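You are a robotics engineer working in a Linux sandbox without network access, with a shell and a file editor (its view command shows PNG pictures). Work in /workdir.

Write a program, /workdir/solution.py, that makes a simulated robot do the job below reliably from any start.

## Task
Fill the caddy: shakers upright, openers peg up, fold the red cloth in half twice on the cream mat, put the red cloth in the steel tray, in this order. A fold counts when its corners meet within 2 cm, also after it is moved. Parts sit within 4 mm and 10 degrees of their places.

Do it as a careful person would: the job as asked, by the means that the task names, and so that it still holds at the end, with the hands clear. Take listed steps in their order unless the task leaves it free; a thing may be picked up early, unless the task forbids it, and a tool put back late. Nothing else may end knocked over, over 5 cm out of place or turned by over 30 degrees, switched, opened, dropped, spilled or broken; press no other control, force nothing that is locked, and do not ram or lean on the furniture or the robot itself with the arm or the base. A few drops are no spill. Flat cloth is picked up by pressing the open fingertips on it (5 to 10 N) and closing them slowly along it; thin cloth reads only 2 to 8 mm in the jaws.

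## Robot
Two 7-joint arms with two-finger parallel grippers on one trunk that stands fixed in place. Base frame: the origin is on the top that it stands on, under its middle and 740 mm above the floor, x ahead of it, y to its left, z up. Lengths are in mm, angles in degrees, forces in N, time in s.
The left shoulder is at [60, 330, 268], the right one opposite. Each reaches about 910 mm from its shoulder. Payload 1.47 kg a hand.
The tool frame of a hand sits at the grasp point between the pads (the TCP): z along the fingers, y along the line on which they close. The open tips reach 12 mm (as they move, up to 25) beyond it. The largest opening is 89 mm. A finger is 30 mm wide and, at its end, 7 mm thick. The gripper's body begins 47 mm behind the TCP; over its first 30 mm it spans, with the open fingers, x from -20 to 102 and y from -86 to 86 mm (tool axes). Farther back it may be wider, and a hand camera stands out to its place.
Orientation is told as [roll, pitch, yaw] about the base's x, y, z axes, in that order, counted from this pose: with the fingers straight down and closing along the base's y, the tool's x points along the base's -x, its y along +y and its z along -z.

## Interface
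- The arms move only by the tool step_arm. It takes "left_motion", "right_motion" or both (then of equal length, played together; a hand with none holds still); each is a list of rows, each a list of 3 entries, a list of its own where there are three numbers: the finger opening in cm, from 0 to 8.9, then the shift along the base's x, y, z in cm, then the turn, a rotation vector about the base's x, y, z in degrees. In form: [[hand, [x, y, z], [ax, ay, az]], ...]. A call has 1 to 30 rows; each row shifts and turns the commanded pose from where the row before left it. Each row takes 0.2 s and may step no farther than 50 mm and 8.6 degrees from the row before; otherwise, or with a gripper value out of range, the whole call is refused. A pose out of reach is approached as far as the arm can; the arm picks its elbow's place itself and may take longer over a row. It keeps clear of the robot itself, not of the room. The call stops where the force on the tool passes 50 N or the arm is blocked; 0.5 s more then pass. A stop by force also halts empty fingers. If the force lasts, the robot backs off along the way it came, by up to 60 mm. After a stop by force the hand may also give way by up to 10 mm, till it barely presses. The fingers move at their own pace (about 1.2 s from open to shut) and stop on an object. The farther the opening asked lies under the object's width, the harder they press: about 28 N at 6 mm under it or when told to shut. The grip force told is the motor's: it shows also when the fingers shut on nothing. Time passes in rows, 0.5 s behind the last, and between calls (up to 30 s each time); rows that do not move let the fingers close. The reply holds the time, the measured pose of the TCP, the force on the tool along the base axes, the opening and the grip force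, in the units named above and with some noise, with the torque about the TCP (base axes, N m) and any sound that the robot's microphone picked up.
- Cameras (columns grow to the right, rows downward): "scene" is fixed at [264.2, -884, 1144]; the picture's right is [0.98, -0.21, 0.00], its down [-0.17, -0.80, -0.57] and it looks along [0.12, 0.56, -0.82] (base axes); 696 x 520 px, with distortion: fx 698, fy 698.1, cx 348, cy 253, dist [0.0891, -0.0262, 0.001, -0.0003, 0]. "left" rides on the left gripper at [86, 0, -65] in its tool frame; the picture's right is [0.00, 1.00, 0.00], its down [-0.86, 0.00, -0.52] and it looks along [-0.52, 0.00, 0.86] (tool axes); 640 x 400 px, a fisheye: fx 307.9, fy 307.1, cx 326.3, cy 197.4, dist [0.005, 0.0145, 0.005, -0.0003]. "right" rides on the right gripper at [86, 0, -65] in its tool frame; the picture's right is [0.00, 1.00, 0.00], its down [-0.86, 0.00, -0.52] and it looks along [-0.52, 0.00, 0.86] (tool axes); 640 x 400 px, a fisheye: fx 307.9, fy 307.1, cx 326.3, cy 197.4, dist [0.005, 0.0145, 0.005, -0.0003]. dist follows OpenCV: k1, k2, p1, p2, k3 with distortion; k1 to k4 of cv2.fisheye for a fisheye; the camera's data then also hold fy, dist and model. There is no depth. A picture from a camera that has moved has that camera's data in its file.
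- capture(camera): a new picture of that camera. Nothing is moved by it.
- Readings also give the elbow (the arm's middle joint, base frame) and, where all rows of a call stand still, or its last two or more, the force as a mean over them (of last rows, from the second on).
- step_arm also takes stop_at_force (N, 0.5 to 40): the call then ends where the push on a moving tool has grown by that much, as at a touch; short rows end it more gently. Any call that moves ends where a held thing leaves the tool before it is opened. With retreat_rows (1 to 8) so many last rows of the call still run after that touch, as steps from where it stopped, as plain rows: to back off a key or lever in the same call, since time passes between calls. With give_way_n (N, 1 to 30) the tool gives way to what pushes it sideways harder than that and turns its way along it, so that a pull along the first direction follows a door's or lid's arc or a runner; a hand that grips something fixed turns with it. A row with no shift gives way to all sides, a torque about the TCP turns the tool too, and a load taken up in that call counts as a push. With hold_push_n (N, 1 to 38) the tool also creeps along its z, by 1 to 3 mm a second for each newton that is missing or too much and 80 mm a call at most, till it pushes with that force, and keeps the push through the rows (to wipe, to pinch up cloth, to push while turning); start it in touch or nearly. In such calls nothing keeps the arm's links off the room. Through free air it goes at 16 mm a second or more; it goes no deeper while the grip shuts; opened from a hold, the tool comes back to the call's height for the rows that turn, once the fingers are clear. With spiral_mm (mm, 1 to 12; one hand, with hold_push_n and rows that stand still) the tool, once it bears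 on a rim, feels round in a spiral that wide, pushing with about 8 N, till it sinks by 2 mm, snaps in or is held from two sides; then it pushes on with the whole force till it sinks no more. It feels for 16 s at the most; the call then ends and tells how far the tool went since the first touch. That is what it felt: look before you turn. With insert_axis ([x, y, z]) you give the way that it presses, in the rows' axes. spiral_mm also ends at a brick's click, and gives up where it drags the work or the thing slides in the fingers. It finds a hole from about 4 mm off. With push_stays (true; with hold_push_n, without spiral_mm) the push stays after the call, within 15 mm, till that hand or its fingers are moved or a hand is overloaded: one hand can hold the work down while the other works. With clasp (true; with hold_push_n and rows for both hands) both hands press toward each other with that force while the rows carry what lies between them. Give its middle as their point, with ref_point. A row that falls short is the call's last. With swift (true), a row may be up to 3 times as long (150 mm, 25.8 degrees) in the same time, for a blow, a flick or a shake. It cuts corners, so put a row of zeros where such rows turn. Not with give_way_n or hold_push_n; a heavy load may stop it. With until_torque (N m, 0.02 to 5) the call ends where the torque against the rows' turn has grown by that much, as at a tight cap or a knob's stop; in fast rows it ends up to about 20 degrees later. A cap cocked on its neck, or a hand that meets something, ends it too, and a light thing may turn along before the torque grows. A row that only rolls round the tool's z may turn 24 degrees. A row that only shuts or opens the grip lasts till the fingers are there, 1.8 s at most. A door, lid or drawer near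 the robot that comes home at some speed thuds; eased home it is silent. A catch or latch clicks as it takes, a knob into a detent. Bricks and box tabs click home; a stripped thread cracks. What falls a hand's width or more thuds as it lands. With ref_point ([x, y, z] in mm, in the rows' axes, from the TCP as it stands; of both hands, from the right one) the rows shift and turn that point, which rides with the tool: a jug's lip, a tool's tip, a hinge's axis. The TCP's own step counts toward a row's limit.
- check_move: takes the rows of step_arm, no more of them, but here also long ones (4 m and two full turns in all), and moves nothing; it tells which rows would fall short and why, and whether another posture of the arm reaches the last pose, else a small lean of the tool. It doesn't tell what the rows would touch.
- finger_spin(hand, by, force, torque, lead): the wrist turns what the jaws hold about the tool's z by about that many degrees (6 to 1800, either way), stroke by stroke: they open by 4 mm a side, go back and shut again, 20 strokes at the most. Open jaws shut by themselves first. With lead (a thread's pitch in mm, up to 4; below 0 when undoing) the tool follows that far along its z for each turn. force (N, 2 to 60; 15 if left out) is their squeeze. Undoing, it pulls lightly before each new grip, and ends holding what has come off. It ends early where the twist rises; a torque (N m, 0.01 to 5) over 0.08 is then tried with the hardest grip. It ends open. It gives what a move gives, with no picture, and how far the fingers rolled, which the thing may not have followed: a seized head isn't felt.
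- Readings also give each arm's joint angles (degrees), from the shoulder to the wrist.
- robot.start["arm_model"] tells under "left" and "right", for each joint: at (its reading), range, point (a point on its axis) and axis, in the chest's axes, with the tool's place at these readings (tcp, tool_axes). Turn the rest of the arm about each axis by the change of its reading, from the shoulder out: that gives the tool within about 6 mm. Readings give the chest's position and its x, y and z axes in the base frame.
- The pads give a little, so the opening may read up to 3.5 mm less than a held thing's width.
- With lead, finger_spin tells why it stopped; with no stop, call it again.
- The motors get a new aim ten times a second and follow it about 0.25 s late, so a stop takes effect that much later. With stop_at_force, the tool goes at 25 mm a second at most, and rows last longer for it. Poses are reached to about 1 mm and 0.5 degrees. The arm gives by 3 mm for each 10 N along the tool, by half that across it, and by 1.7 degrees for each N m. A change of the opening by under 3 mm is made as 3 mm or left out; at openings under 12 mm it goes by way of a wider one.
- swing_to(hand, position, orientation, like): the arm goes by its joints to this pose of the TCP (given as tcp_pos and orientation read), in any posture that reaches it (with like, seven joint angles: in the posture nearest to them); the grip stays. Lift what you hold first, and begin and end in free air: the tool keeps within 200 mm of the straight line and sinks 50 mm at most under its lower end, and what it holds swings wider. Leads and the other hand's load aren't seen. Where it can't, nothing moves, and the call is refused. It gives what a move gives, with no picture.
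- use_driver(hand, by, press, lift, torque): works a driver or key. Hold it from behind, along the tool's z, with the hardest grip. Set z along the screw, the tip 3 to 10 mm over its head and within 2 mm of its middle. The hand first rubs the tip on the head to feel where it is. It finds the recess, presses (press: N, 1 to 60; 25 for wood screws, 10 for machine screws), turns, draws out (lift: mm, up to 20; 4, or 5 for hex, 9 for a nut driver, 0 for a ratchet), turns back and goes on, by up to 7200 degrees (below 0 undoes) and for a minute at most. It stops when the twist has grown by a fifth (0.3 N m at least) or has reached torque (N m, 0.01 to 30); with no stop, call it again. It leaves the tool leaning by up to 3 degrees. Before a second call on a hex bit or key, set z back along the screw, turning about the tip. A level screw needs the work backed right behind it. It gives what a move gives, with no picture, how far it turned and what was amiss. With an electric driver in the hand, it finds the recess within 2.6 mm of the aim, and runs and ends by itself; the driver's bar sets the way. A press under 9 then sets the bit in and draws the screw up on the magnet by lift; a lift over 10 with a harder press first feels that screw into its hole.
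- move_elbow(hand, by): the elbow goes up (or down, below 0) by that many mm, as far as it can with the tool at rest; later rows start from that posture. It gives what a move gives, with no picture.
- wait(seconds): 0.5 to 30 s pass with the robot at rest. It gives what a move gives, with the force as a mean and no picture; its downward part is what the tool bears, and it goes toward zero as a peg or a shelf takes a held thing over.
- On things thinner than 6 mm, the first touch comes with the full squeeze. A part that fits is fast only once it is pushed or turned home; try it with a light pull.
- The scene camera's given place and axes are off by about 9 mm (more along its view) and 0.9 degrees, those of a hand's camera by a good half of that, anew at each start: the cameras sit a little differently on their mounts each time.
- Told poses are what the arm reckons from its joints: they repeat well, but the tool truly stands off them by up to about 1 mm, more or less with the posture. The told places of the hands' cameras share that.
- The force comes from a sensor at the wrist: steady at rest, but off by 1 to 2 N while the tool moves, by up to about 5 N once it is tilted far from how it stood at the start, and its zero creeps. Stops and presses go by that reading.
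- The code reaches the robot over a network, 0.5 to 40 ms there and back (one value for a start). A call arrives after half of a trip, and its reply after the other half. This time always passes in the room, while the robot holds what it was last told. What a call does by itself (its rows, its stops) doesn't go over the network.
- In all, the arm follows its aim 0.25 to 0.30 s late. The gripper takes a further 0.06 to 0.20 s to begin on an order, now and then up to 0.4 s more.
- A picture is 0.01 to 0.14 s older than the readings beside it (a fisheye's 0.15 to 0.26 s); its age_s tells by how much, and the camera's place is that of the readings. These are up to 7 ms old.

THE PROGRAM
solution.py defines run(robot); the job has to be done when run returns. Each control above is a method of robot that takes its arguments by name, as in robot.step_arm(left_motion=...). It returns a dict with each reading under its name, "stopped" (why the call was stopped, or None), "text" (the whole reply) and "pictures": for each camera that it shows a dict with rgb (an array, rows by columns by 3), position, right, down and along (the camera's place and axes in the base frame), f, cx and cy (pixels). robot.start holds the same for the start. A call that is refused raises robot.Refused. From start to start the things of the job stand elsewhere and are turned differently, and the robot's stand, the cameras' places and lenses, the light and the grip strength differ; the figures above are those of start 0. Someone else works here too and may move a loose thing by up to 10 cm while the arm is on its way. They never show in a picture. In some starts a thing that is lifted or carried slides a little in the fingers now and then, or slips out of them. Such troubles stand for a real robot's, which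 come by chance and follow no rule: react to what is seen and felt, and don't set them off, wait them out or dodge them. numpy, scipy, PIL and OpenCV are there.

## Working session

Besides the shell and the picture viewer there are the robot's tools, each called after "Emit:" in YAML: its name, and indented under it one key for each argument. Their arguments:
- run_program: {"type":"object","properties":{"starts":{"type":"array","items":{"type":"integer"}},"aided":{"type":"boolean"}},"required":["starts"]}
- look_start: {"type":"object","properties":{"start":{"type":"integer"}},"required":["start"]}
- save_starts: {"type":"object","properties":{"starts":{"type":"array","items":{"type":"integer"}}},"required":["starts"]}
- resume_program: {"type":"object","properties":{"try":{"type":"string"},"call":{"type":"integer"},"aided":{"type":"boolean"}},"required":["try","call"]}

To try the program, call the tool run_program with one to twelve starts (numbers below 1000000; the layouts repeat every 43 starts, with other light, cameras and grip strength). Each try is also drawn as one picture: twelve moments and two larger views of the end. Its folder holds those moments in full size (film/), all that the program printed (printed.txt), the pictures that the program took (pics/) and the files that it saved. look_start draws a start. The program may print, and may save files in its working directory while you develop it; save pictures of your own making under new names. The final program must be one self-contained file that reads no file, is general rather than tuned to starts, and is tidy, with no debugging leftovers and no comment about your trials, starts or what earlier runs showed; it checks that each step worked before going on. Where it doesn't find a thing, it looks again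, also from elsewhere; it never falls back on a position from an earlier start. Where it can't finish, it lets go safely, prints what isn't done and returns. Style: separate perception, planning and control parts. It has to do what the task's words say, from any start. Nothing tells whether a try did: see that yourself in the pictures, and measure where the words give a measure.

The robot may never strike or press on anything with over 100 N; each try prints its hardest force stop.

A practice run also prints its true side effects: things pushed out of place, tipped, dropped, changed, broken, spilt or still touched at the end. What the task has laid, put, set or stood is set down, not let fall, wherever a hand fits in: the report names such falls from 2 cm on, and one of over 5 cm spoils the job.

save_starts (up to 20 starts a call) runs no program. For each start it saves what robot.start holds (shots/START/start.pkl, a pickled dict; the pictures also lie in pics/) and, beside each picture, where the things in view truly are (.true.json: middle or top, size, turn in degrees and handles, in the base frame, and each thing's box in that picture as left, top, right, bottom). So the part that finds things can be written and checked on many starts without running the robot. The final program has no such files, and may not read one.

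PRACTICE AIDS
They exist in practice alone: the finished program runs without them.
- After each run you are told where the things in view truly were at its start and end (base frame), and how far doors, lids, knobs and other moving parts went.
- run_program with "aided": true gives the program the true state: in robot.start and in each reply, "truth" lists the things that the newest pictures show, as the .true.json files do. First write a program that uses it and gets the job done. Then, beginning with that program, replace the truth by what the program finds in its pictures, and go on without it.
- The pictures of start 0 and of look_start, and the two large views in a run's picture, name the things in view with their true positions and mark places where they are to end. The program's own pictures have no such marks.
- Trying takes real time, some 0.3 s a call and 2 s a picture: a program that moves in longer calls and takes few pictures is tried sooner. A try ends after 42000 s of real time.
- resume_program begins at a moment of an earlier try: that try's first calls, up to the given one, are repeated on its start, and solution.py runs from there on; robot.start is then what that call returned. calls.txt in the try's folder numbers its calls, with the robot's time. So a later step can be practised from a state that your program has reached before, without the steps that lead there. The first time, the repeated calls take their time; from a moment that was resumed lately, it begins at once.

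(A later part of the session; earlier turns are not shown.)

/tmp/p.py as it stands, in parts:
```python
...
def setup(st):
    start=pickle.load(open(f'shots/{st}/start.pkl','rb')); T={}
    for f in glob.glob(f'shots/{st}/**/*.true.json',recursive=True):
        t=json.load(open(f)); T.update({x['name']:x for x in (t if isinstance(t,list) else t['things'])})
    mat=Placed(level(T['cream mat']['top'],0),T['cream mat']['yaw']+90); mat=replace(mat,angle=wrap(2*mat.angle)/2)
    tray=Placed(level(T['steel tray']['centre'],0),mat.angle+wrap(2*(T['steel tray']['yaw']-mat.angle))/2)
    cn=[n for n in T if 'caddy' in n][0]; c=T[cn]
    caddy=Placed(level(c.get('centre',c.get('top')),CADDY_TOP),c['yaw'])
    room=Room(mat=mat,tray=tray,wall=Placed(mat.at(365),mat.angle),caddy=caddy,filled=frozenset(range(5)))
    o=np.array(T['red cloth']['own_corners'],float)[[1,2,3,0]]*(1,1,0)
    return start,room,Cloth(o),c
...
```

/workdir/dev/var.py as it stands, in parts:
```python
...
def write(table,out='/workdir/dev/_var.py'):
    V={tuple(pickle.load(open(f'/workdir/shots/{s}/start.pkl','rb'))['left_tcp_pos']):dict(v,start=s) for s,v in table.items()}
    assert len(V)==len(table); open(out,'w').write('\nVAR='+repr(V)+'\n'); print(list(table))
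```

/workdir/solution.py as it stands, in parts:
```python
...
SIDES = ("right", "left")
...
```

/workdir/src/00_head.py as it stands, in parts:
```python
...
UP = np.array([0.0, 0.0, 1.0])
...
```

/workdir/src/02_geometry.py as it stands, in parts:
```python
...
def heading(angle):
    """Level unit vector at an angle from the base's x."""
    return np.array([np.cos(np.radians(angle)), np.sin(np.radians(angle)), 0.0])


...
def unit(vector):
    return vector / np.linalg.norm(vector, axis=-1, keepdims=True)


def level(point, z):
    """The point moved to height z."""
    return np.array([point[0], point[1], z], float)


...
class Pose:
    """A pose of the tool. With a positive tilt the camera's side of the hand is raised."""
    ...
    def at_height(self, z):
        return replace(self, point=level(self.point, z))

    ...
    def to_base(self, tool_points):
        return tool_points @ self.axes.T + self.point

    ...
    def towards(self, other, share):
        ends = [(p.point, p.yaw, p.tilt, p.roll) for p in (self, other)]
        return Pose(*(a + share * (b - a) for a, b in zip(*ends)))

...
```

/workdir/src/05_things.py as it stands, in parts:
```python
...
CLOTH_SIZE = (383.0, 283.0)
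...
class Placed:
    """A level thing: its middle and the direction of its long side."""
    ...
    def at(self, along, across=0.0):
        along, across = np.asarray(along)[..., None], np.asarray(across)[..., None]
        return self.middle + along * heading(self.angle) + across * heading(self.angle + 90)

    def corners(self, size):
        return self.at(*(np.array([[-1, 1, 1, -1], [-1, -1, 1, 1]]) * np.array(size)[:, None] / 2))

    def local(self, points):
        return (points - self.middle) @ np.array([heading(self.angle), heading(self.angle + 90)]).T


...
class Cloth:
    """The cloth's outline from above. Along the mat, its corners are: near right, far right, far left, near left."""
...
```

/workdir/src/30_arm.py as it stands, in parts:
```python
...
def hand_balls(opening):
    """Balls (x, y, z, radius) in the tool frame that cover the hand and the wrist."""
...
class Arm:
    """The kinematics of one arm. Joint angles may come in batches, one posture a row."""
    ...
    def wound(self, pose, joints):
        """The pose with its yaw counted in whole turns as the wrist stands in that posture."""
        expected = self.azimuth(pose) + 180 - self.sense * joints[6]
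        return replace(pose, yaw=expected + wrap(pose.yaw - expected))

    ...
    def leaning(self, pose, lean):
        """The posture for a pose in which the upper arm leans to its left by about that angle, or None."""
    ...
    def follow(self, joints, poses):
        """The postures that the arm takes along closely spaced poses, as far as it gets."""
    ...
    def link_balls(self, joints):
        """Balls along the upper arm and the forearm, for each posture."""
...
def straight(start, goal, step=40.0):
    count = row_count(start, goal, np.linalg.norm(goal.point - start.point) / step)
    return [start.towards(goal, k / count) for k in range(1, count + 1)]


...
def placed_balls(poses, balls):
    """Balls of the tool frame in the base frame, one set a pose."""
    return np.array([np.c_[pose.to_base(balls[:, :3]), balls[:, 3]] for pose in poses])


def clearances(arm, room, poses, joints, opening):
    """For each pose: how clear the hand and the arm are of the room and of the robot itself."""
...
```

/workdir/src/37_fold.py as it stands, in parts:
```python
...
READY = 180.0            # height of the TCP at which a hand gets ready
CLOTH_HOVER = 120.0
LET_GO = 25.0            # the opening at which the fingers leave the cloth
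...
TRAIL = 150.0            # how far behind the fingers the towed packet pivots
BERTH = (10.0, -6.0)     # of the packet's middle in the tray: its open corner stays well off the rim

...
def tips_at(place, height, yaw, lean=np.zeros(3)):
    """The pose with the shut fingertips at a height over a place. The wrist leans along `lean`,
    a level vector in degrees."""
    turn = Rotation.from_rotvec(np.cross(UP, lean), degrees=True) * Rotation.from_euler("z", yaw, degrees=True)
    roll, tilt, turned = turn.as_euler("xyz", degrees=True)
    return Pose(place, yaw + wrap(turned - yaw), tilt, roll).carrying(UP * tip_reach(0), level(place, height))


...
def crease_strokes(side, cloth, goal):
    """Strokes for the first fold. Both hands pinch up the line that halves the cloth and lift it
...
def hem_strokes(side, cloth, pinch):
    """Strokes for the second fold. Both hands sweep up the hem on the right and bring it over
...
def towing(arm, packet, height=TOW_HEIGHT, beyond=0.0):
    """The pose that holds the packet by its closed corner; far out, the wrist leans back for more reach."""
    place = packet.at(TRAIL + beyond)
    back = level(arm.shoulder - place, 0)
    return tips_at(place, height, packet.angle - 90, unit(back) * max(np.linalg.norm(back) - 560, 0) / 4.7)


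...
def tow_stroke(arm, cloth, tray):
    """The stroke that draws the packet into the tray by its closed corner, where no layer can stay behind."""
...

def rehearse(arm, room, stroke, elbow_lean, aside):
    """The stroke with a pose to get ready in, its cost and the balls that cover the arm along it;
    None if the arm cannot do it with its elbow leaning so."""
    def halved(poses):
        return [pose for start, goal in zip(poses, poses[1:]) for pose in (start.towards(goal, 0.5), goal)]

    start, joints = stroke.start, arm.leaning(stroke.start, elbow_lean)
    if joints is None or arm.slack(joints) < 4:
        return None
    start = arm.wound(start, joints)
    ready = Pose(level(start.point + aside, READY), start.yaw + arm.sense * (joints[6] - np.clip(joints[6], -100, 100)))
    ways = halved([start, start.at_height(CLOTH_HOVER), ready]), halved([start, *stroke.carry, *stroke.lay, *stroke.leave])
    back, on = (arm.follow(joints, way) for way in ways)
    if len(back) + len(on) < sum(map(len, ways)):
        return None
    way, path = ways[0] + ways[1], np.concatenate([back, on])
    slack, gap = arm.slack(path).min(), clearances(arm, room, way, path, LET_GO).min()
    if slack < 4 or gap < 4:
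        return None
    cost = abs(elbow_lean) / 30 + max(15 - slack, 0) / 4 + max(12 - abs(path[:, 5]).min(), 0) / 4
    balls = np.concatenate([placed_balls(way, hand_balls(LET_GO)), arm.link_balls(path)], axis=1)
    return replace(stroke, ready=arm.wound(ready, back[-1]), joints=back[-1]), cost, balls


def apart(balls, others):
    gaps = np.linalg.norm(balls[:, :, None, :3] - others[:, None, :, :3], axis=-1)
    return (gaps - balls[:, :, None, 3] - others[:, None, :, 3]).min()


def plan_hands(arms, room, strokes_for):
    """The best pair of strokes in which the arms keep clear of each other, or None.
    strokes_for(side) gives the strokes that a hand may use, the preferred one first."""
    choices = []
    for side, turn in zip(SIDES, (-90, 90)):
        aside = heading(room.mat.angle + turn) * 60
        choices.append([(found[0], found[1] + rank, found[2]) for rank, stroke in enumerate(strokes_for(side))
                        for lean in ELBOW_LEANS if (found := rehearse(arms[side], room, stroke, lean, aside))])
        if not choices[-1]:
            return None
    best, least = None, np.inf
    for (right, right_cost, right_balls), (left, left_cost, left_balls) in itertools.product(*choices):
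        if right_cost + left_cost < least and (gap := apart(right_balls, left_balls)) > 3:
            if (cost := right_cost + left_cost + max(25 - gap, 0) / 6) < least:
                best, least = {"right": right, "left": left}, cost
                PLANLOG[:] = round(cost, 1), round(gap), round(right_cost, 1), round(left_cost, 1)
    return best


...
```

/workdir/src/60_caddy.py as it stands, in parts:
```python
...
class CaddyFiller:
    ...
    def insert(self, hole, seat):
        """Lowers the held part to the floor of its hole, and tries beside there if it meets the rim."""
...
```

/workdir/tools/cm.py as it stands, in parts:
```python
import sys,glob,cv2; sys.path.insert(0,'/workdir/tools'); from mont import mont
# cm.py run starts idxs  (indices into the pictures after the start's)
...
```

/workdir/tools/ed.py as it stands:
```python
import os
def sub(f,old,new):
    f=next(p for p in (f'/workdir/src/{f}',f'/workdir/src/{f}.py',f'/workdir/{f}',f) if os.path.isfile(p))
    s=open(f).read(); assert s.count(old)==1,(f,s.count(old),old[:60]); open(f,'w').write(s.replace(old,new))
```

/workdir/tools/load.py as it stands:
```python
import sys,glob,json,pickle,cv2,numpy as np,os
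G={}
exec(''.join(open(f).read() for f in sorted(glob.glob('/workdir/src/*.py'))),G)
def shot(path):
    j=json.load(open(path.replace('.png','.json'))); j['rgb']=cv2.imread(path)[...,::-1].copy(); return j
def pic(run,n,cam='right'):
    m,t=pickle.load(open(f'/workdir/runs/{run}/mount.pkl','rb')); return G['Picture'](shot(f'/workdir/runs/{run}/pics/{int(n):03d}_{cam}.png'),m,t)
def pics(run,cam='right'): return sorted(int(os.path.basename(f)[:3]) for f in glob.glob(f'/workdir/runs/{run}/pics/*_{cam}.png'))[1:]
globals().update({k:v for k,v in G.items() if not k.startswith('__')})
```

```bash
cd /workdir; python3 - <<'E'
import sys; sys.path.insert(0,'/workdir/tools')
s=open('/workdir/src/37_fold.py').read(); i=s.index('def rehearse('); j=s.index('def apart(')
s=s[:i]+'''def postures_along(arm, joints, poses):
    """The poses and the postures halfway along and at the end of each leg, or None if the arm does not get through."""
    way, path = [], []
    for start, goal in zip(poses, poses[1:]):
        halfway = start.towards(goal, 0.5)
        for steps in (straight(start, halfway), straight(halfway, goal)):
            if len(followed := arm.follow(joints, steps)) < len(steps):
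                return None
            joints = followed[-1]
            way, path = [*way, steps[-1]], [*path, joints]
    return way, path


def rehearse(arm, room, stroke, elbow_lean, aside):
    """The stroke with a pose to get ready in, its cost and the balls that cover the arm along it;
    None if the arm cannot do it with its elbow leaning so."""
    start, joints = stroke.start, arm.leaning(stroke.start, elbow_lean)
    if joints is None or arm.slack(joints) < 4:
        return None
    ready = Pose(level(start.point + aside, READY), start.yaw + arm.sense * (joints[6] - np.clip(joints[6], -100, 100)))
    back = postures_along(arm, joints, [start, start.at_height(CLOTH_HOVER), ready])
    on = back and postures_along(arm, joints, [start, *stroke.carry, *stroke.lay, *stroke.leave])
    if on is None:
        return None
    way, path = back[0] + on[0], np.array(back[1] + on[1])
    slack, gap = arm.slack(path).min(), clearances(arm, room, way, path, LET_GO).min()
    if slack < 4 or gap < 4:
        return None
    cost = abs(elbow_lean) / 30 + max(15 - slack, 0) / 4 + max(12 - abs(path[:, 5]).min(), 0) / 4
    balls = np.concatenate([placed_balls(way, hand_balls(LET_GO)), arm.link_balls(path)], axis=1)
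    return replace(stroke, ready=arm.wound(ready, back[1][-1]), joints=back[1][-1]), cost, balls


'''+s[j:]
open('/workdir/src/37_fold.py','w').write(s)
s=open('/tmp/p.py').read()
s=s.replace("    for f in glob.glob(f'shots/{st}/**/*.true.json',recursive=True):","    for f in glob.glob(f'shots/{st}/**/*.true.json',recursive=True)+glob.glob(f'shots/{st+43}/**/*.true.json',recursive=True):")
s=s.replace("    tray=Placed(","    T.setdefault('steel tray',dict(centre=mat.at(205,-295),yaw=mat.angle)); T.setdefault('stall caddy',dict(centre=mat.at(-80,-365),yaw=mat.angle))\n    tray=Placed(")
open('/tmp/p.py','w').write(s)
E
python3 /tmp/p.py 0 2 5 14 22 4 9 13
```

```text
0 [429.  30.] 0 end 120 5.6s [0.0, 102.0, 0.0, 0.0] 88:[-11, -5, 94] -91:[-12, -5, 93] | [3.7, 12.0, 0.0, 1.5] 0:[-17, 4, -94] -180:[51, 73, 66] | [29, -3, -16] [  54. -324.]
2 [429. -20.] 0 end 120 6.7s [0.0, 101.0, 0.0, 0.0] 89:[-10, -4, 93] -90:[-5, -3, 93] | [4.2, 12.0, 0.5, 1.5] 0:[31, 136, -100] -180:[57, 73, 68] | [23, -3, -20] [  -2. -323.]
5 [379. -20.] 0 end 120 4.4s [0.0, 102.0, 0.0, 0.0] 88:[-21, -7, 94] -91:[-15, -5, 94] | [3.7, 12.0, 0.0, 1.5] 0:[-33, 11, -99] -180:[51, 74, 73] | None [  29. -343.]
14 [379.  30.] 0 end 120 5.3s [0.0, 102.0, 0.0, 0.0] 89:[-18, -6, 94] -90:[-21, -7, 94] | [3.7, 12.0, 0.0, 1.5] 0:[-27, 7, -96] -180:[46, 77, 71] | None [  28. -329.]
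22 [429. -70.] 0 end 90 8.3s [0.0, 101.0, 0.0, 0.0] 91:[-15, -5, 93] -88:[-6, -3, 94] | [3.7, 12.0, 0.5, 1.0] 0:[-39, -37, -100] -180:[48, 53, 66] | [13, -2, -22] [  -2. -315.]
4 [353. -29.] 45 end 120 4.0s [1.0, 65.0, 0.0, 1.0] 89:[0, -4, 67] 89:[-34, 1, 8] | [5.8, 12.0, 2.2, 1.5] 0:[39, 105, -117] -180:[44, 81, 101] | [40, 78, -23] [ -31. -303.]
9 [282. -29.] 45 end 180 16.9s [1.0, 64.0, 0.0, 1.0] 88:[-15, -5, 73] 88:[-42, 2, 20] | [9.1, 7.0, 1.5, 4.5] 0:[32, 110, -118] -180:[6, 34, 86] | [30, -61, -65] [  24. -335.]
13 [282.  42.] 45 end 180 17.6s [1.6, 101.0, 0.0, 1.6] 90:[-2, -4, 78] -89:[-73, 34, 116] | [7.8, 12.0, 1.5, 4.1] 0:[29, 99, -118] -180:[42, 98, 96] | [39, -53, -60] [  18. -342.]
```

```bash
cd /workdir; cat > /tmp/q.py <<'E'
import sys; sys.path.insert(0,'/tmp'); sys.path.insert(0,'tools')
from p import *
for st in (5,14):
  start,room,cloth,c=setup(st); arm=Arm(start,'right')
  pk=Cloth(Placed(room.mat.at(120-95.7,10+70.7),room.mat.angle).corners(PACKET))
  k=tow_stroke(arm,pk,room.tray)
  for l in (0,15,-15,30):
    j=arm.leaning(k.start,l); r=postures_along(arm,j,[k.start,*k.carry,*k.lay,*k.leave])
    print(st,l,j.round(),r and (clearances(arm,replace(room,tray=None),r[0],np.array(r[1]),25).round(),arm.slack(np.array(r[1])).round()))
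  print([room.mat.local(p.to_base(UP*25)).round().tolist() for p in k.carry])
E
python3 /tmp/q.py
```

```text
5 0 [ 35.  29.   0. 109.  11.  45. -26.] (array([134., 178., 179., 179., 179., 179., 171., 139., 107.,  75.,  43.,
        11.,   6.,   2.,  -1.,  -3.,  -3.,  -3.,  -4.,  -5.,  -6.,  -7.,
         2.,  12.]), array([66., 62., 59., 57., 54., 52., 49., 49., 52., 57., 64., 74., 74.,
       75., 75., 75., 75., 75., 75., 75., 75., 75., 76., 78.]))
5 15 [ 60.  33. -28. 108.  30.  49. -39.] (array([125., 120., 121., 122., 124., 127., 146., 139., 107.,  75.,  43.,
        11.,   6.,   2.,  -1.,  -3.,  -3.,  -3.,  -4.,  -5.,  -6.,  -7.,
         2.,  12.]), array([68., 63., 60., 58., 55., 52., 50., 50., 53., 58., 65., 75., 76.,
       76., 76., 76., 76., 76., 76., 76., 76., 76., 77., 79.]))
5 -15 [  9.  33.  29. 109. -11.  45. -12.] (array([134., 178., 183., 189., 190., 190., 171., 139., 107.,  75.,  43.,
        11.,   6.,   2.,  -1.,  -3.,  -3.,  -3.,  -4.,  -5.,  -6.,  -7.,
         2.,  12.]), array([67., 63., 60., 57., 54., 52., 49., 49., 52., 57., 64., 74., 74.,
       75., 75., 75., 75., 75., 75., 75., 75., 75., 76., 78.]))
5 30 [ 78.  42. -50. 106.  47.  57. -49.] (array([58., 53., 51., 50., 50., 50., 68., 79., 91., 75., 43., 11.,  6.,
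        2., -1., -3., -3., -3., -4., -5., -6., -7.,  2., 12.]), array([69., 65., 62., 60., 57., 54., 52., 52., 55., 60., 67., 72., 72.,
       72., 73., 73., 73., 74., 73., 73., 74., 75., 78., 80.]))
[[77.0, 13.0], [59.0, -2.0], [39.0, -14.0], [103.0, -141.0], [167.0, -268.0], [231.0, -394.0], [252.0, -382.0], [270.0, -366.0], [286.0, -348.0]]
14 0 [ 39.  34.   0. 101.  11.  47. -22.] (array([134., 165., 164., 163., 162., 162., 171., 139., 106.,  74.,  41.,
         9.,   4.,  -1.,  -3.,  -5.,  -5.,  -5.,  -6.,  -7.,  -8.,  -9.,
         0.,  10.]), array([75., 70., 67., 65., 62., 59., 55., 54., 55., 58., 65., 73., 74.,
       75., 75., 75., 75., 75., 75., 75., 75., 75., 76., 78.]))
14 15 [ 61.  37. -26. 100.  30.  52. -34.] (array([114., 107., 106., 106., 106., 107., 129., 139., 106.,  74.,  41.,
         9.,   4.,  -1.,  -3.,  -5.,  -5.,  -5.,  -6.,  -7.,  -8.,  -9.,
         0.,  10.]), array([76., 71., 68., 65., 63., 60., 56., 54., 56., 59., 66., 74., 75.,
       76., 76., 76., 76., 76., 76., 76., 76., 76., 77., 79.]))
14 -15 [ 16.  37.  26. 101. -11.  47.  -8.] (array([134., 178., 183., 189., 190., 190., 171., 139., 106.,  74.,  41.,
         9.,   4.,  -1.,  -3.,  -5.,  -5.,  -5.,  -6.,  -7.,  -8.,  -9.,
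         0.,  10.]), array([75., 71., 68., 65., 62., 59., 55., 54., 55., 58., 64., 73., 74.,
       75., 75., 75., 75., 75., 75., 75., 75., 75., 76., 78.]))
14 30 [ 77.  46. -47.  98.  47.  59. -43.] (array([49., 42., 42., 40., 38., 38., 57., 71., 84., 74., 41.,  9.,  4.,
       -1., -3., -5., -5., -5., -6., -7., -8., -9.,  0., 10.]), array([75., 73., 70., 67., 64., 62., 58., 56., 58., 61., 67., 73., 73.,
       73., 73., 73., 73., 74., 73., 73., 74., 75., 78., 80.]))
[[76.0, 13.0], [58.0, -2.0], [38.0, -14.0], [103.0, -145.0], [168.0, -276.0], [233.0, -407.0], [253.0, -395.0], [271.0, -380.0], [287.0, -362.0]]
```

```bash
cd /workdir; python3 - <<'E'
import sys; sys.path.insert(0,'/workdir/tools')
from ed import sub
sub('37_fold','''    """The pose that holds the packet by its closed corner; far out, the wrist leans back for more reach."""
    place = packet.at(TRAIL + beyond)
    back = level(arm.shoulder - place, 0)
    return tips_at(place, height, packet.angle - 90, unit(back) * max(np.linalg.norm(back) - 560, 0) / 4.7)
''','''    """The pose that holds the packet by its closed corner. Far out, the wrist leans back, for more
    reach and to keep the camera off the wall."""
    place = packet.at(TRAIL + beyond)
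    back = level(arm.shoulder - place, 0)
    lean = np.interp(np.linalg.norm(back), (500, 600, 700, 800), (0, 16, 22, 38))
    return tips_at(place, height, packet.angle - 80, unit(back) * lean)
''')
sub('37_fold','BERTH = (10.0, -6.0)','BERTH = (4.0, -6.0) ')
sub('37_fold','''    balls = np.concatenate([placed_balls(way, hand_balls(LET_GO)), arm.link_balls(path)], axis=1)''','''    balls = np.concatenate([placed_balls(way, hand_balls(LET_GO)), arm.link_balls(path) + (0, 0, 0, 8)], axis=1)''')
sub('37_fold','''(gap := apart(right_balls, left_balls)) > 3:
            if (cost := right_cost + left_cost + max(25 - gap, 0) / 6) < least:''','''(gap := apart(right_balls, left_balls)) > -5:
            if (cost := right_cost + left_cost + max(10 - gap, 0) / 4) < least:''')
E
python3 /tmp/p.py 0 2 5 14 22 4 7 10 9 12 13 23 24
```

```text
0 [429.  30.] 0 end 120 5.7s [0.0, 102.0, 0.0, 0.0] 88:[-11, -5, 94] -91:[-12, -5, 93] | [1.5, 12.0, 0.0, 1.5] 0:[-17, 4, -94] -180:[51, 73, 66] | [29, -3, -16] [  54. -324.]
2 [429. -20.] 0 end 120 4.6s [0.0, 101.0, 0.0, 0.0] 89:[-10, -4, 93] -90:[-5, -3, 93] | [2.0, 12.0, 0.5, 1.5] 0:[31, 136, -100] -180:[57, 73, 68] | [23, -3, -20] [  -2. -323.]
5 [379. -20.] 0 end 120 3.7s [0.0, 102.0, 0.0, 0.0] 88:[-21, -7, 94] -91:[-15, -5, 94] | [1.5, 12.0, 0.0, 1.5] 0:[-33, 11, -99] -180:[51, 74, 73] | [16, -2, -17] [  29. -343.]
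14 [379.  30.] 0 end 120 4.1s [0.0, 102.0, 0.0, 0.0] 89:[-18, -6, 94] -90:[-21, -7, 94] | [1.5, 12.0, 0.0, 1.5] 0:[-27, 7, -96] -180:[46, 77, 71] | [22, -3, -13] [  28. -329.]
22 [429. -70.] 0 end 90 9.5s [0.0, 101.0, 0.0, 0.0] 91:[-15, -5, 93] -88:[-6, -3, 94] | [1.5, 11.0, 0.5, 1.0] 0:[-39, -37, -100] -180:[48, 53, 66] | [13, -2, -22] [  -2. -315.]
4 [353. -29.] 45 end 120 3.7s [1.0, 65.0, 0.0, 1.0] 89:[0, -4, 67] 89:[-34, 1, 8] | [3.7, 12.0, 2.2, 1.5] 0:[39, 105, -117] -180:[44, 81, 101] | [14, -1, -51] [ -31. -303.]
7 [353. -29.] 45 end 120 6.0s [1.0, 65.0, 0.0, 1.0] 89:[-2, -4, 69] 89:[-37, 1, 9] | [3.7, 12.0, 2.2, 1.5] 0:[39, 105, -117] -180:[44, 81, 101] | [17, -35, -59] [  41. -316.]
10 [353. -29.] 45 end 120 3.8s [1.0, 65.0, 0.0, 1.0] 87:[2, -3, 68] 87:[-32, 1, 4] | [3.7, 12.0, 2.2, 1.5] 0:[39, 105, -117] -180:[44, 81, 101] | [17, -35, -59] [  -6. -321.]
9 [282. -29.] 45 end 180 15.6s [1.0, 64.0, 0.0, 1.0] 88:[-15, -5, 73] 88:[-42, 2, 20] | [8.8, -1.0, 1.5, 4.5] 0:[32, 110, -118] -180:[6, 34, 86] | [17, -2, -46] [  24. -335.]
12 [282. -29.] 45 end 180 17.6s [1.0, 64.0, 0.0, 1.0] 90:[-15, -5, 70] 90:[-39, 2, 24] | [8.8, -1.0, 1.5, 4.5] 0:[32, 110, -118] -180:[6, 34, 86] | [16, -2, -46] [ -19. -299.]
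13 [282.  42.] 45 end 180 20.3s [1.6, 101.0, 0.0, 1.6] 90:[-2, -4, 78] -89:[-73, 34, 116] | [5.6, 12.0, 1.5, 4.1] 0:[29, 99, -118] -180:[42, 98, 96] | [28, -2, -42] [  18. -342.]
23 [282.  42.] 45 end 180 16.6s [1.5, 102.0, 0.0, 1.5] 91:[-2, -4, 78] -88:[-72, 34, 115] | [5.6, 12.0, 1.5, 4.1] 0:[29, 99, -118] -180:[42, 98, 96] | [28, -2, -42] [-166. -307.]
24 [282.  42.] 45 end 180 18.4s [1.6, 101.0, 0.0, 1.6] 89:[-1, -4, 80] -90:[-73, 34, 115] | [5.6, 12.0, 1.5, 4.1] 0:[29, 99, -118] -180:[42, 98, 96] | [28, -2, -42] [  42. -337.]
```

```bash
cd /workdir; cat > /tmp/q.py <<'E'
import sys; sys.path.insert(0,'/tmp'); sys.path.insert(0,'tools')
from p import *
def diag(arm,room,k,l,aside):
    j=arm.leaning(k.start,l)
    if j is None: return 'nopost'
    ready = Pose(level(k.start.point + aside, READY), k.start.yaw + arm.sense * (j[6] - np.clip(j[6], -100, 100)))
    b=postures_along(arm,j,[k.start,k.start.at_height(120),ready]); r=postures_along(arm,j,[k.start,*k.carry,*k.lay,*k.leave])
    if b is None or r is None: return f'nofollow{int(b is None)}{int(r is None)}'
    p=np.array(b[1]+r[1]); g=clearances(arm,room,b[0]+r[0],p,25); s=np.minimum(p-arm.limits[:,0],arm.limits[:,1]-p); i=np.unravel_index(s.argmin(),s.shape)
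    return f"g{g.min():.0f}@{g.argmin()} s{s.min():.0f}@{i[0]}j{i[1]+1} w{abs(p[:,5]).min():.0f}"
for st in map(int,sys.argv[1:]):
  start,room,cloth,c=setup(st); arms={s:Arm(start,s) for s in SIDES}
  for along in (120,150,180):
    goal=Placed(room.mat.at(along,10),room.mat.angle); folded = Cloth(replace(goal, middle=goal.at(-PACKET[0] / 2)).corners((PACKET[0], CLOTH_SIZE[1])))
    for side,turn in zip(SIDES,(-90,90)):
        aside=heading(room.mat.angle+turn)*60
        for k in crease_strokes(side,cloth,goal): print(st,along,'F1',side,[diag(arms[side],room,k,l,aside) for l in (0,15,-15,30,-30)])
        for k in list(hem_strokes(side,folded,HEM_PINCHES[0]))[:1]: print(st,along,'F2',side,[diag(arms[side],room,k,l,aside) for l in ELBOW_LEANS])
E
python3 /tmp/q.py 9 13 | sed "s/'//g"
```

```text
9 120 F1 right [g37@11 s25@4j4 w34, nofollow01, nofollow01, g37@11 s14@5j1 w46, g37@11 s28@4j4 w46]
9 120 F1 right [g37@11 s25@4j4 w34, nofollow01, nofollow01, g37@11 s14@5j1 w46, g37@11 s28@4j4 w46]
9 120 F2 right [nofollow01, nofollow01, nofollow11, nofollow01, g-9@19 s8@0j7 w29, g-62@17 s3@17j7 w60, g-12@17 s16@1j7 w29, nofollow01]
9 120 F1 left [nofollow01, g-20@11 s10@13j7 w42, nofollow01, g-55@9 s17@13j7 w49, nofollow01]
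9 120 F1 left [g11@5 s18@9j4 w30, g-22@3 s21@9j4 w42, g-11@5 s19@9j4 w34, g-55@9 s23@9j4 w49, g-18@5 s20@9j4 w36]
9 120 F2 left [nofollow01, g43@17 s3@17j4 w4, g43@17 s3@17j4 w4, nofollow01, nofollow01, g-7@21 s8@17j4 w31, nofollow01, g-27@4 s5@15j1 w49]
9 150 F1 right [g37@11 s28@4j4 w34, nofollow01, nofollow01, g37@11 s18@5j1 w46, g37@11 s30@4j4 w46]
9 150 F1 right [g37@11 s28@4j4 w34, nofollow01, nofollow01, g37@11 s18@5j1 w46, g37@11 s31@4j4 w46]
9 150 F2 right [nofollow01, nofollow01, nofollow11, nofollow01, g-4@17 s7@1j7 w31, g-91@17 s4@17j7 w60, g-21@17 s10@19j7 w32, g14@19 s21@1j7 w41]
9 150 F1 left [nofollow01, g-27@11 s7@13j7 w42, nofollow01, g-57@9 s13@13j7 w49, nofollow01]
9 150 F1 left [g36@5 s19@8j4 w32, g-27@11 s22@8j4 w42, g13@5 s21@9j4 w35, g-57@9 s23@3j4 w49, g6@5 s21@9j4 w36]
9 150 F2 left [nofollow01, g43@17 s4@17j4 w5, g43@17 s3@17j4 w4, nofollow01, nofollow01, g-2@4 s9@17j4 w31, g5@0 s5@15j1 w30, g-23@0 s9@17j4 w49]
9 180 F1 right [g21@13 s30@0j4 w34, nofollow01, nofollow01, g21@13 s22@5j1 w46, g21@13 s33@0j4 w46]
9 180 F1 right [g21@13 s30@0j4 w34, nofollow01, nofollow01, g21@13 s22@5j1 w46, g21@13 s33@0j4 w46]
9 180 F2 right [nofollow01, nofollow01, nofollow11, nofollow01, g-8@17 s5@1j7 w34, g-66@17 s4@17j7 w59, g40@19 s16@1j7 w42, g40@19 s21@1j7 w48]
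9 180 F1 left [nofollow01, g-33@11 s4@13j7 w42, nofollow01, g-57@9 s9@13j7 w49, g17@13 s3@5j7 w36]
9 180 F1 left [g17@13 s20@8j4 w34, g-33@11 s23@3j4 w42, g17@13 s21@8j4 w36, g-57@9 s23@3j4 w49, g17@13 s22@8j4 w36]
9 180 F2 left [nofollow01, g43@17 s5@17j4 w6, g43@17 s3@17j4 w4, nofollow01, nofollow01, g-8@4 s10@17j4 w32, g10@4 s10@17j4 w29, g-21@4 s10@17j4 w48]
13 120 F1 right [g37@11 s36@5j4 w37, g37@11 s37@4j4 w38, nofollow01, g37@11 s7@5j1 w46, nofollow01]
13 120 F1 right [g37@11 s36@5j4 w37, g37@11 s37@4j4 w38, nofollow01, g37@11 s7@5j1 w46, nofollow01]
13 120 F2 right [nofollow01, nofollow01, nofollow11, nofollow01, g-42@17 s11@19j7 w37, nofollow01, g21@17 s24@1j7 w45, g21@17 s29@1j7 w50]
13 120 F1 left [nofollow01, nofollow01, nofollow01, g16@8 s5@13j7 w53, g24@5 s2@5j7 w39]
13 120 F1 left [g32@5 s10@0j4 w33, g32@5 s12@0j4 w44, g32@5 s12@0j4 w36, g16@8 s14@0j4 w53, g24@5 s14@0j4 w39]
13 120 F2 left [nofollow01, nofollow01, nofollow01, nofollow01, nofollow01, nofollow01, nofollow01, nofollow01]
13 150 F1 right [g37@11 s39@4j4 w37, g37@11 s40@4j4 w38, g37@11 s40@4j4 w38, g37@11 s12@5j1 w46, g37@11 s41@4j4 w46]
13 150 F1 right [g37@11 s39@4j4 w37, g37@11 s40@4j4 w38, g37@11 s40@4j4 w38, g37@11 s12@5j1 w46, g37@11 s41@4j4 w46]
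13 150 F2 right [nofollow01, nofollow11, nofollow11, nofollow01, g43@17 s12@1j7 w40, nofollow01, g43@17 s23@1j7 w50, g43@17 s29@1j7 w55]
13 150 F1 left [nofollow01, nofollow01, nofollow01, g20@8 s2@13j7 w53, g37@11 s7@5j7 w38]
13 150 F1 left [g37@11 s10@0j4 w34, g37@11 s12@0j4 w44, g37@11 s12@0j4 w37, g20@8 s14@0j4 w53, g37@11 s14@0j4 w38]
13 150 F2 left [nofollow01, nofollow01, nofollow01, nofollow01, nofollow11, nofollow01, nofollow01, nofollow01]
13 180 F1 right [g21@13 s42@4j4 w37, g21@13 s42@4j4 w38, g21@13 s42@4j4 w38, g21@13 s17@5j1 w46, g21@13 s44@4j4 w46]
13 180 F1 right [g21@13 s42@4j4 w37, g21@13 s42@4j4 w38, g21@13 s42@4j4 w38, g21@13 s17@5j1 w46, g21@13 s44@4j4 w46]
13 180 F2 right [nofollow01, nofollow01, nofollow10, nofollow01, g43@17 s9@1j7 w41, nofollow01, g43@17 s22@1j7 w52, g43@17 s28@1j7 w59]
13 180 F1 left [nofollow01, nofollow01, g17@13 s3@5j7 w38, nofollow01, g17@13 s11@5j7 w38]
13 180 F1 left [g17@13 s10@0j4 w36, g17@13 s12@0j4 w44, g17@13 s12@0j4 w38, g11@13 s14@0j4 w53, g17@13 s14@0j4 w38]
13 180 F2 left [nofollow01, nofollow01, nofollow01, g43@17 s3@17j4 w19, nofollow11, g34@4 s5@17j4 w42, g17@0 s4@17j4 w34, g-13@4 s5@17j4 w49]
```

```bash
cd /workdir; python3 - <<'E'
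import sys; sys.path.insert(0,'/workdir/tools')
from ed import sub
sub('37_fold','''    for inward in (0.0, 12.0) if side == "right" else (0.0,):       # a lean that makes room for the other arm
        def tips(along, height, lean):
            place = edge + ahead * along + heading(course - 90) * HEM_DRIFT * along / width
            return tips_at(place, height, yaw, ahead * lean + heading(course + 90) * inward * min(height / 80, 1) ** 2)
''','''    # Where room is short, the wrist leans away from the other hand, and the left one less ahead.
    for spread, share in ((0.0, 1.0), (12.0, 1.0 if side == "right" else 0.2)):
        def tips(along, height, lean):
            place = edge + ahead * along + heading(course - 90) * HEM_DRIFT * along / width
            return tips_at(place, height, yaw, ahead * lean * share - heading(yaw) * spread * min(height / 80, 1))
''')
E
python3 /tmp/p.py 0 2 22 4 9 13; sed -i 's/list(hem_strokes(side,folded,HEM_PINCHES\[0\]))\[:1\]/list(hem_strokes(side,folded,HEM_PINCHES[0]))[1:]/' /tmp/q.py;  python3 /tmp/q.py 9 13 | sed "s/'//g" | grep F2
```

```text
0 [429.  30.] 0 end 120 4.6s [0.0, 102.0, 0.0, 0.0] 88:[-11, -5, 94] -91:[-12, -5, 93] | [1.5, 12.0, 0.0, 1.5] 0:[-17, 4, -94] -180:[51, 73, 66] | [29, -3, -16] [  54. -324.]
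2 [429. -20.] 0 end 120 4.6s [0.0, 101.0, 0.0, 0.0] 89:[-10, -4, 93] -90:[-5, -3, 93] | [2.0, 12.0, 0.5, 1.5] 0:[31, 136, -100] -180:[57, 73, 68] | [23, -3, -20] [  -2. -323.]
22 [429. -70.] 0 end 90 5.5s [0.0, 101.0, 0.0, 0.0] 91:[-15, -5, 93] -88:[-6, -3, 94] | [1.5, 11.0, 0.5, 1.0] 0:[-39, -37, -100] -180:[48, 53, 66] | [13, -2, -22] [  -2. -315.]
4 [353. -29.] 45 end 120 4.2s [1.0, 65.0, 0.0, 1.0] 89:[0, -4, 67] 89:[-34, 1, 8] | [3.2, 12.0, 2.2, 1.0] 0:[39, 105, -117] -180:[14, 0, 84] | [14, -1, -51] [ -31. -303.]
9 [282. -29.] 45 end 150 9.1s [1.0, 64.0, 0.0, 1.0] 88:[-15, -5, 73] 88:[-42, 2, 20] | [4.4, 12.0, 1.8, 2.6] 0:[44, 113, -116] -180:[5, 0, 86] | [11, -1, -45] [  24. -335.]
13 [282.  42.] 45 end 120 4.0s [2.3, 65.0, 0.0, 2.3] 90:[-2, -4, 78] 90:[-62, 1, 10] | [6.5, 12.0, 1.5, 5.0] 0:[37, 115, -116] -180:[43, 101, 98] | [16, -2, -41] [  18. -342.]
9 120 F2 right [nofollow01, nofollow01, nofollow11, nofollow01, g-20@21 s8@0j7 w25, g-65@15 s3@17j7 w56, g-20@21 s16@1j7 w25, g-20@21 s19@6j4 w25]
9 120 F2 left [g55@0 s8@19j4 w21, g55@0 s10@19j4 w26, g55@0 s8@19j4 w21, g47@21 s9@19j4 w25, g53@0 s9@19j4 w23, g-25@12 s12@19j4 w41, g1@0 s7@20j1 w45, g-25@0 s14@19j4 w59]
9 150 F2 right [nofollow01, nofollow01, nofollow11, nofollow01, g-1@21 s7@1j7 w26, nofollow01, g-6@17 s16@1j7 w27, g-14@17 s15@19j7 w28]
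9 150 F2 left [g55@0 s9@19j4 w22, g55@0 s10@19j4 w26, g55@0 s8@19j4 w21, g47@4 s10@19j4 w25, g55@0 s10@19j4 w24, g-24@5 s13@19j4 w42, g5@0 s13@19j4 w44, g-23@0 s15@19j4 w59]
9 180 F2 right [nofollow01, nofollow01, nofollow11, nofollow01, g11@17 s5@1j7 w28, g-83@15 s3@17j7 w52, g-9@17 s11@19j7 w30, g24@21 s21@1j7 w39]
9 180 F2 left [g55@0 s10@19j4 w22, g55@0 s11@19j4 w26, g55@0 s10@19j4 w22, g41@4 s12@19j4 w25, g55@0 s11@19j4 w24, g-28@5 s15@19j4 w43, g11@0 s15@19j4 w43, g-17@0 s16@19j4 w58]
13 120 F2 right [nofollow01, nofollow01, nofollow10, nofollow01, g-26@17 s15@1j7 w30, nofollow01, g-44@17 s15@19j7 w32, g2@21 s29@5j4 w43]
13 120 F2 left [nofollow01, g55@0 s3@19j4 w33, nofollow01, g55@0 s3@19j4 w33, g55@0 s2@19j4 w30, g23@5 s5@19j4 w49, g12@0 s5@19j4 w50, g-16@0 s6@19j4 w61]
13 150 F2 right [nofollow01, nofollow11, nofollow11, nofollow01, g-32@17 s12@1j7 w30, nofollow01, g32@21 s23@1j7 w42, g32@21 s29@1j7 w50]
13 150 F2 left [g57@0 s2@19j4 w24, g57@0 s5@19j4 w31, g57@0 s3@19j4 w25, g57@0 s5@19j4 w32, nofollow10, g19@5 s7@19j4 w50, g13@0 s7@19j4 w48, g-17@0 s8@19j4 w59]
13 180 F2 right [nofollow01, nofollow01, nofollow11, nofollow01, g-40@17 s9@1j7 w29, nofollow01, g41@17 s22@1j7 w42, g41@17 s28@1j7 w52]
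13 180 F2 left [g58@0 s5@19j4 w24, g58@0 s7@19j4 w29, g58@0 s6@19j4 w24, g58@0 s8@19j4 w32, nofollow10, g15@5 s10@19j4 w50, g17@0 s10@19j4 w45, g-13@0 s11@19j4 w57]
```

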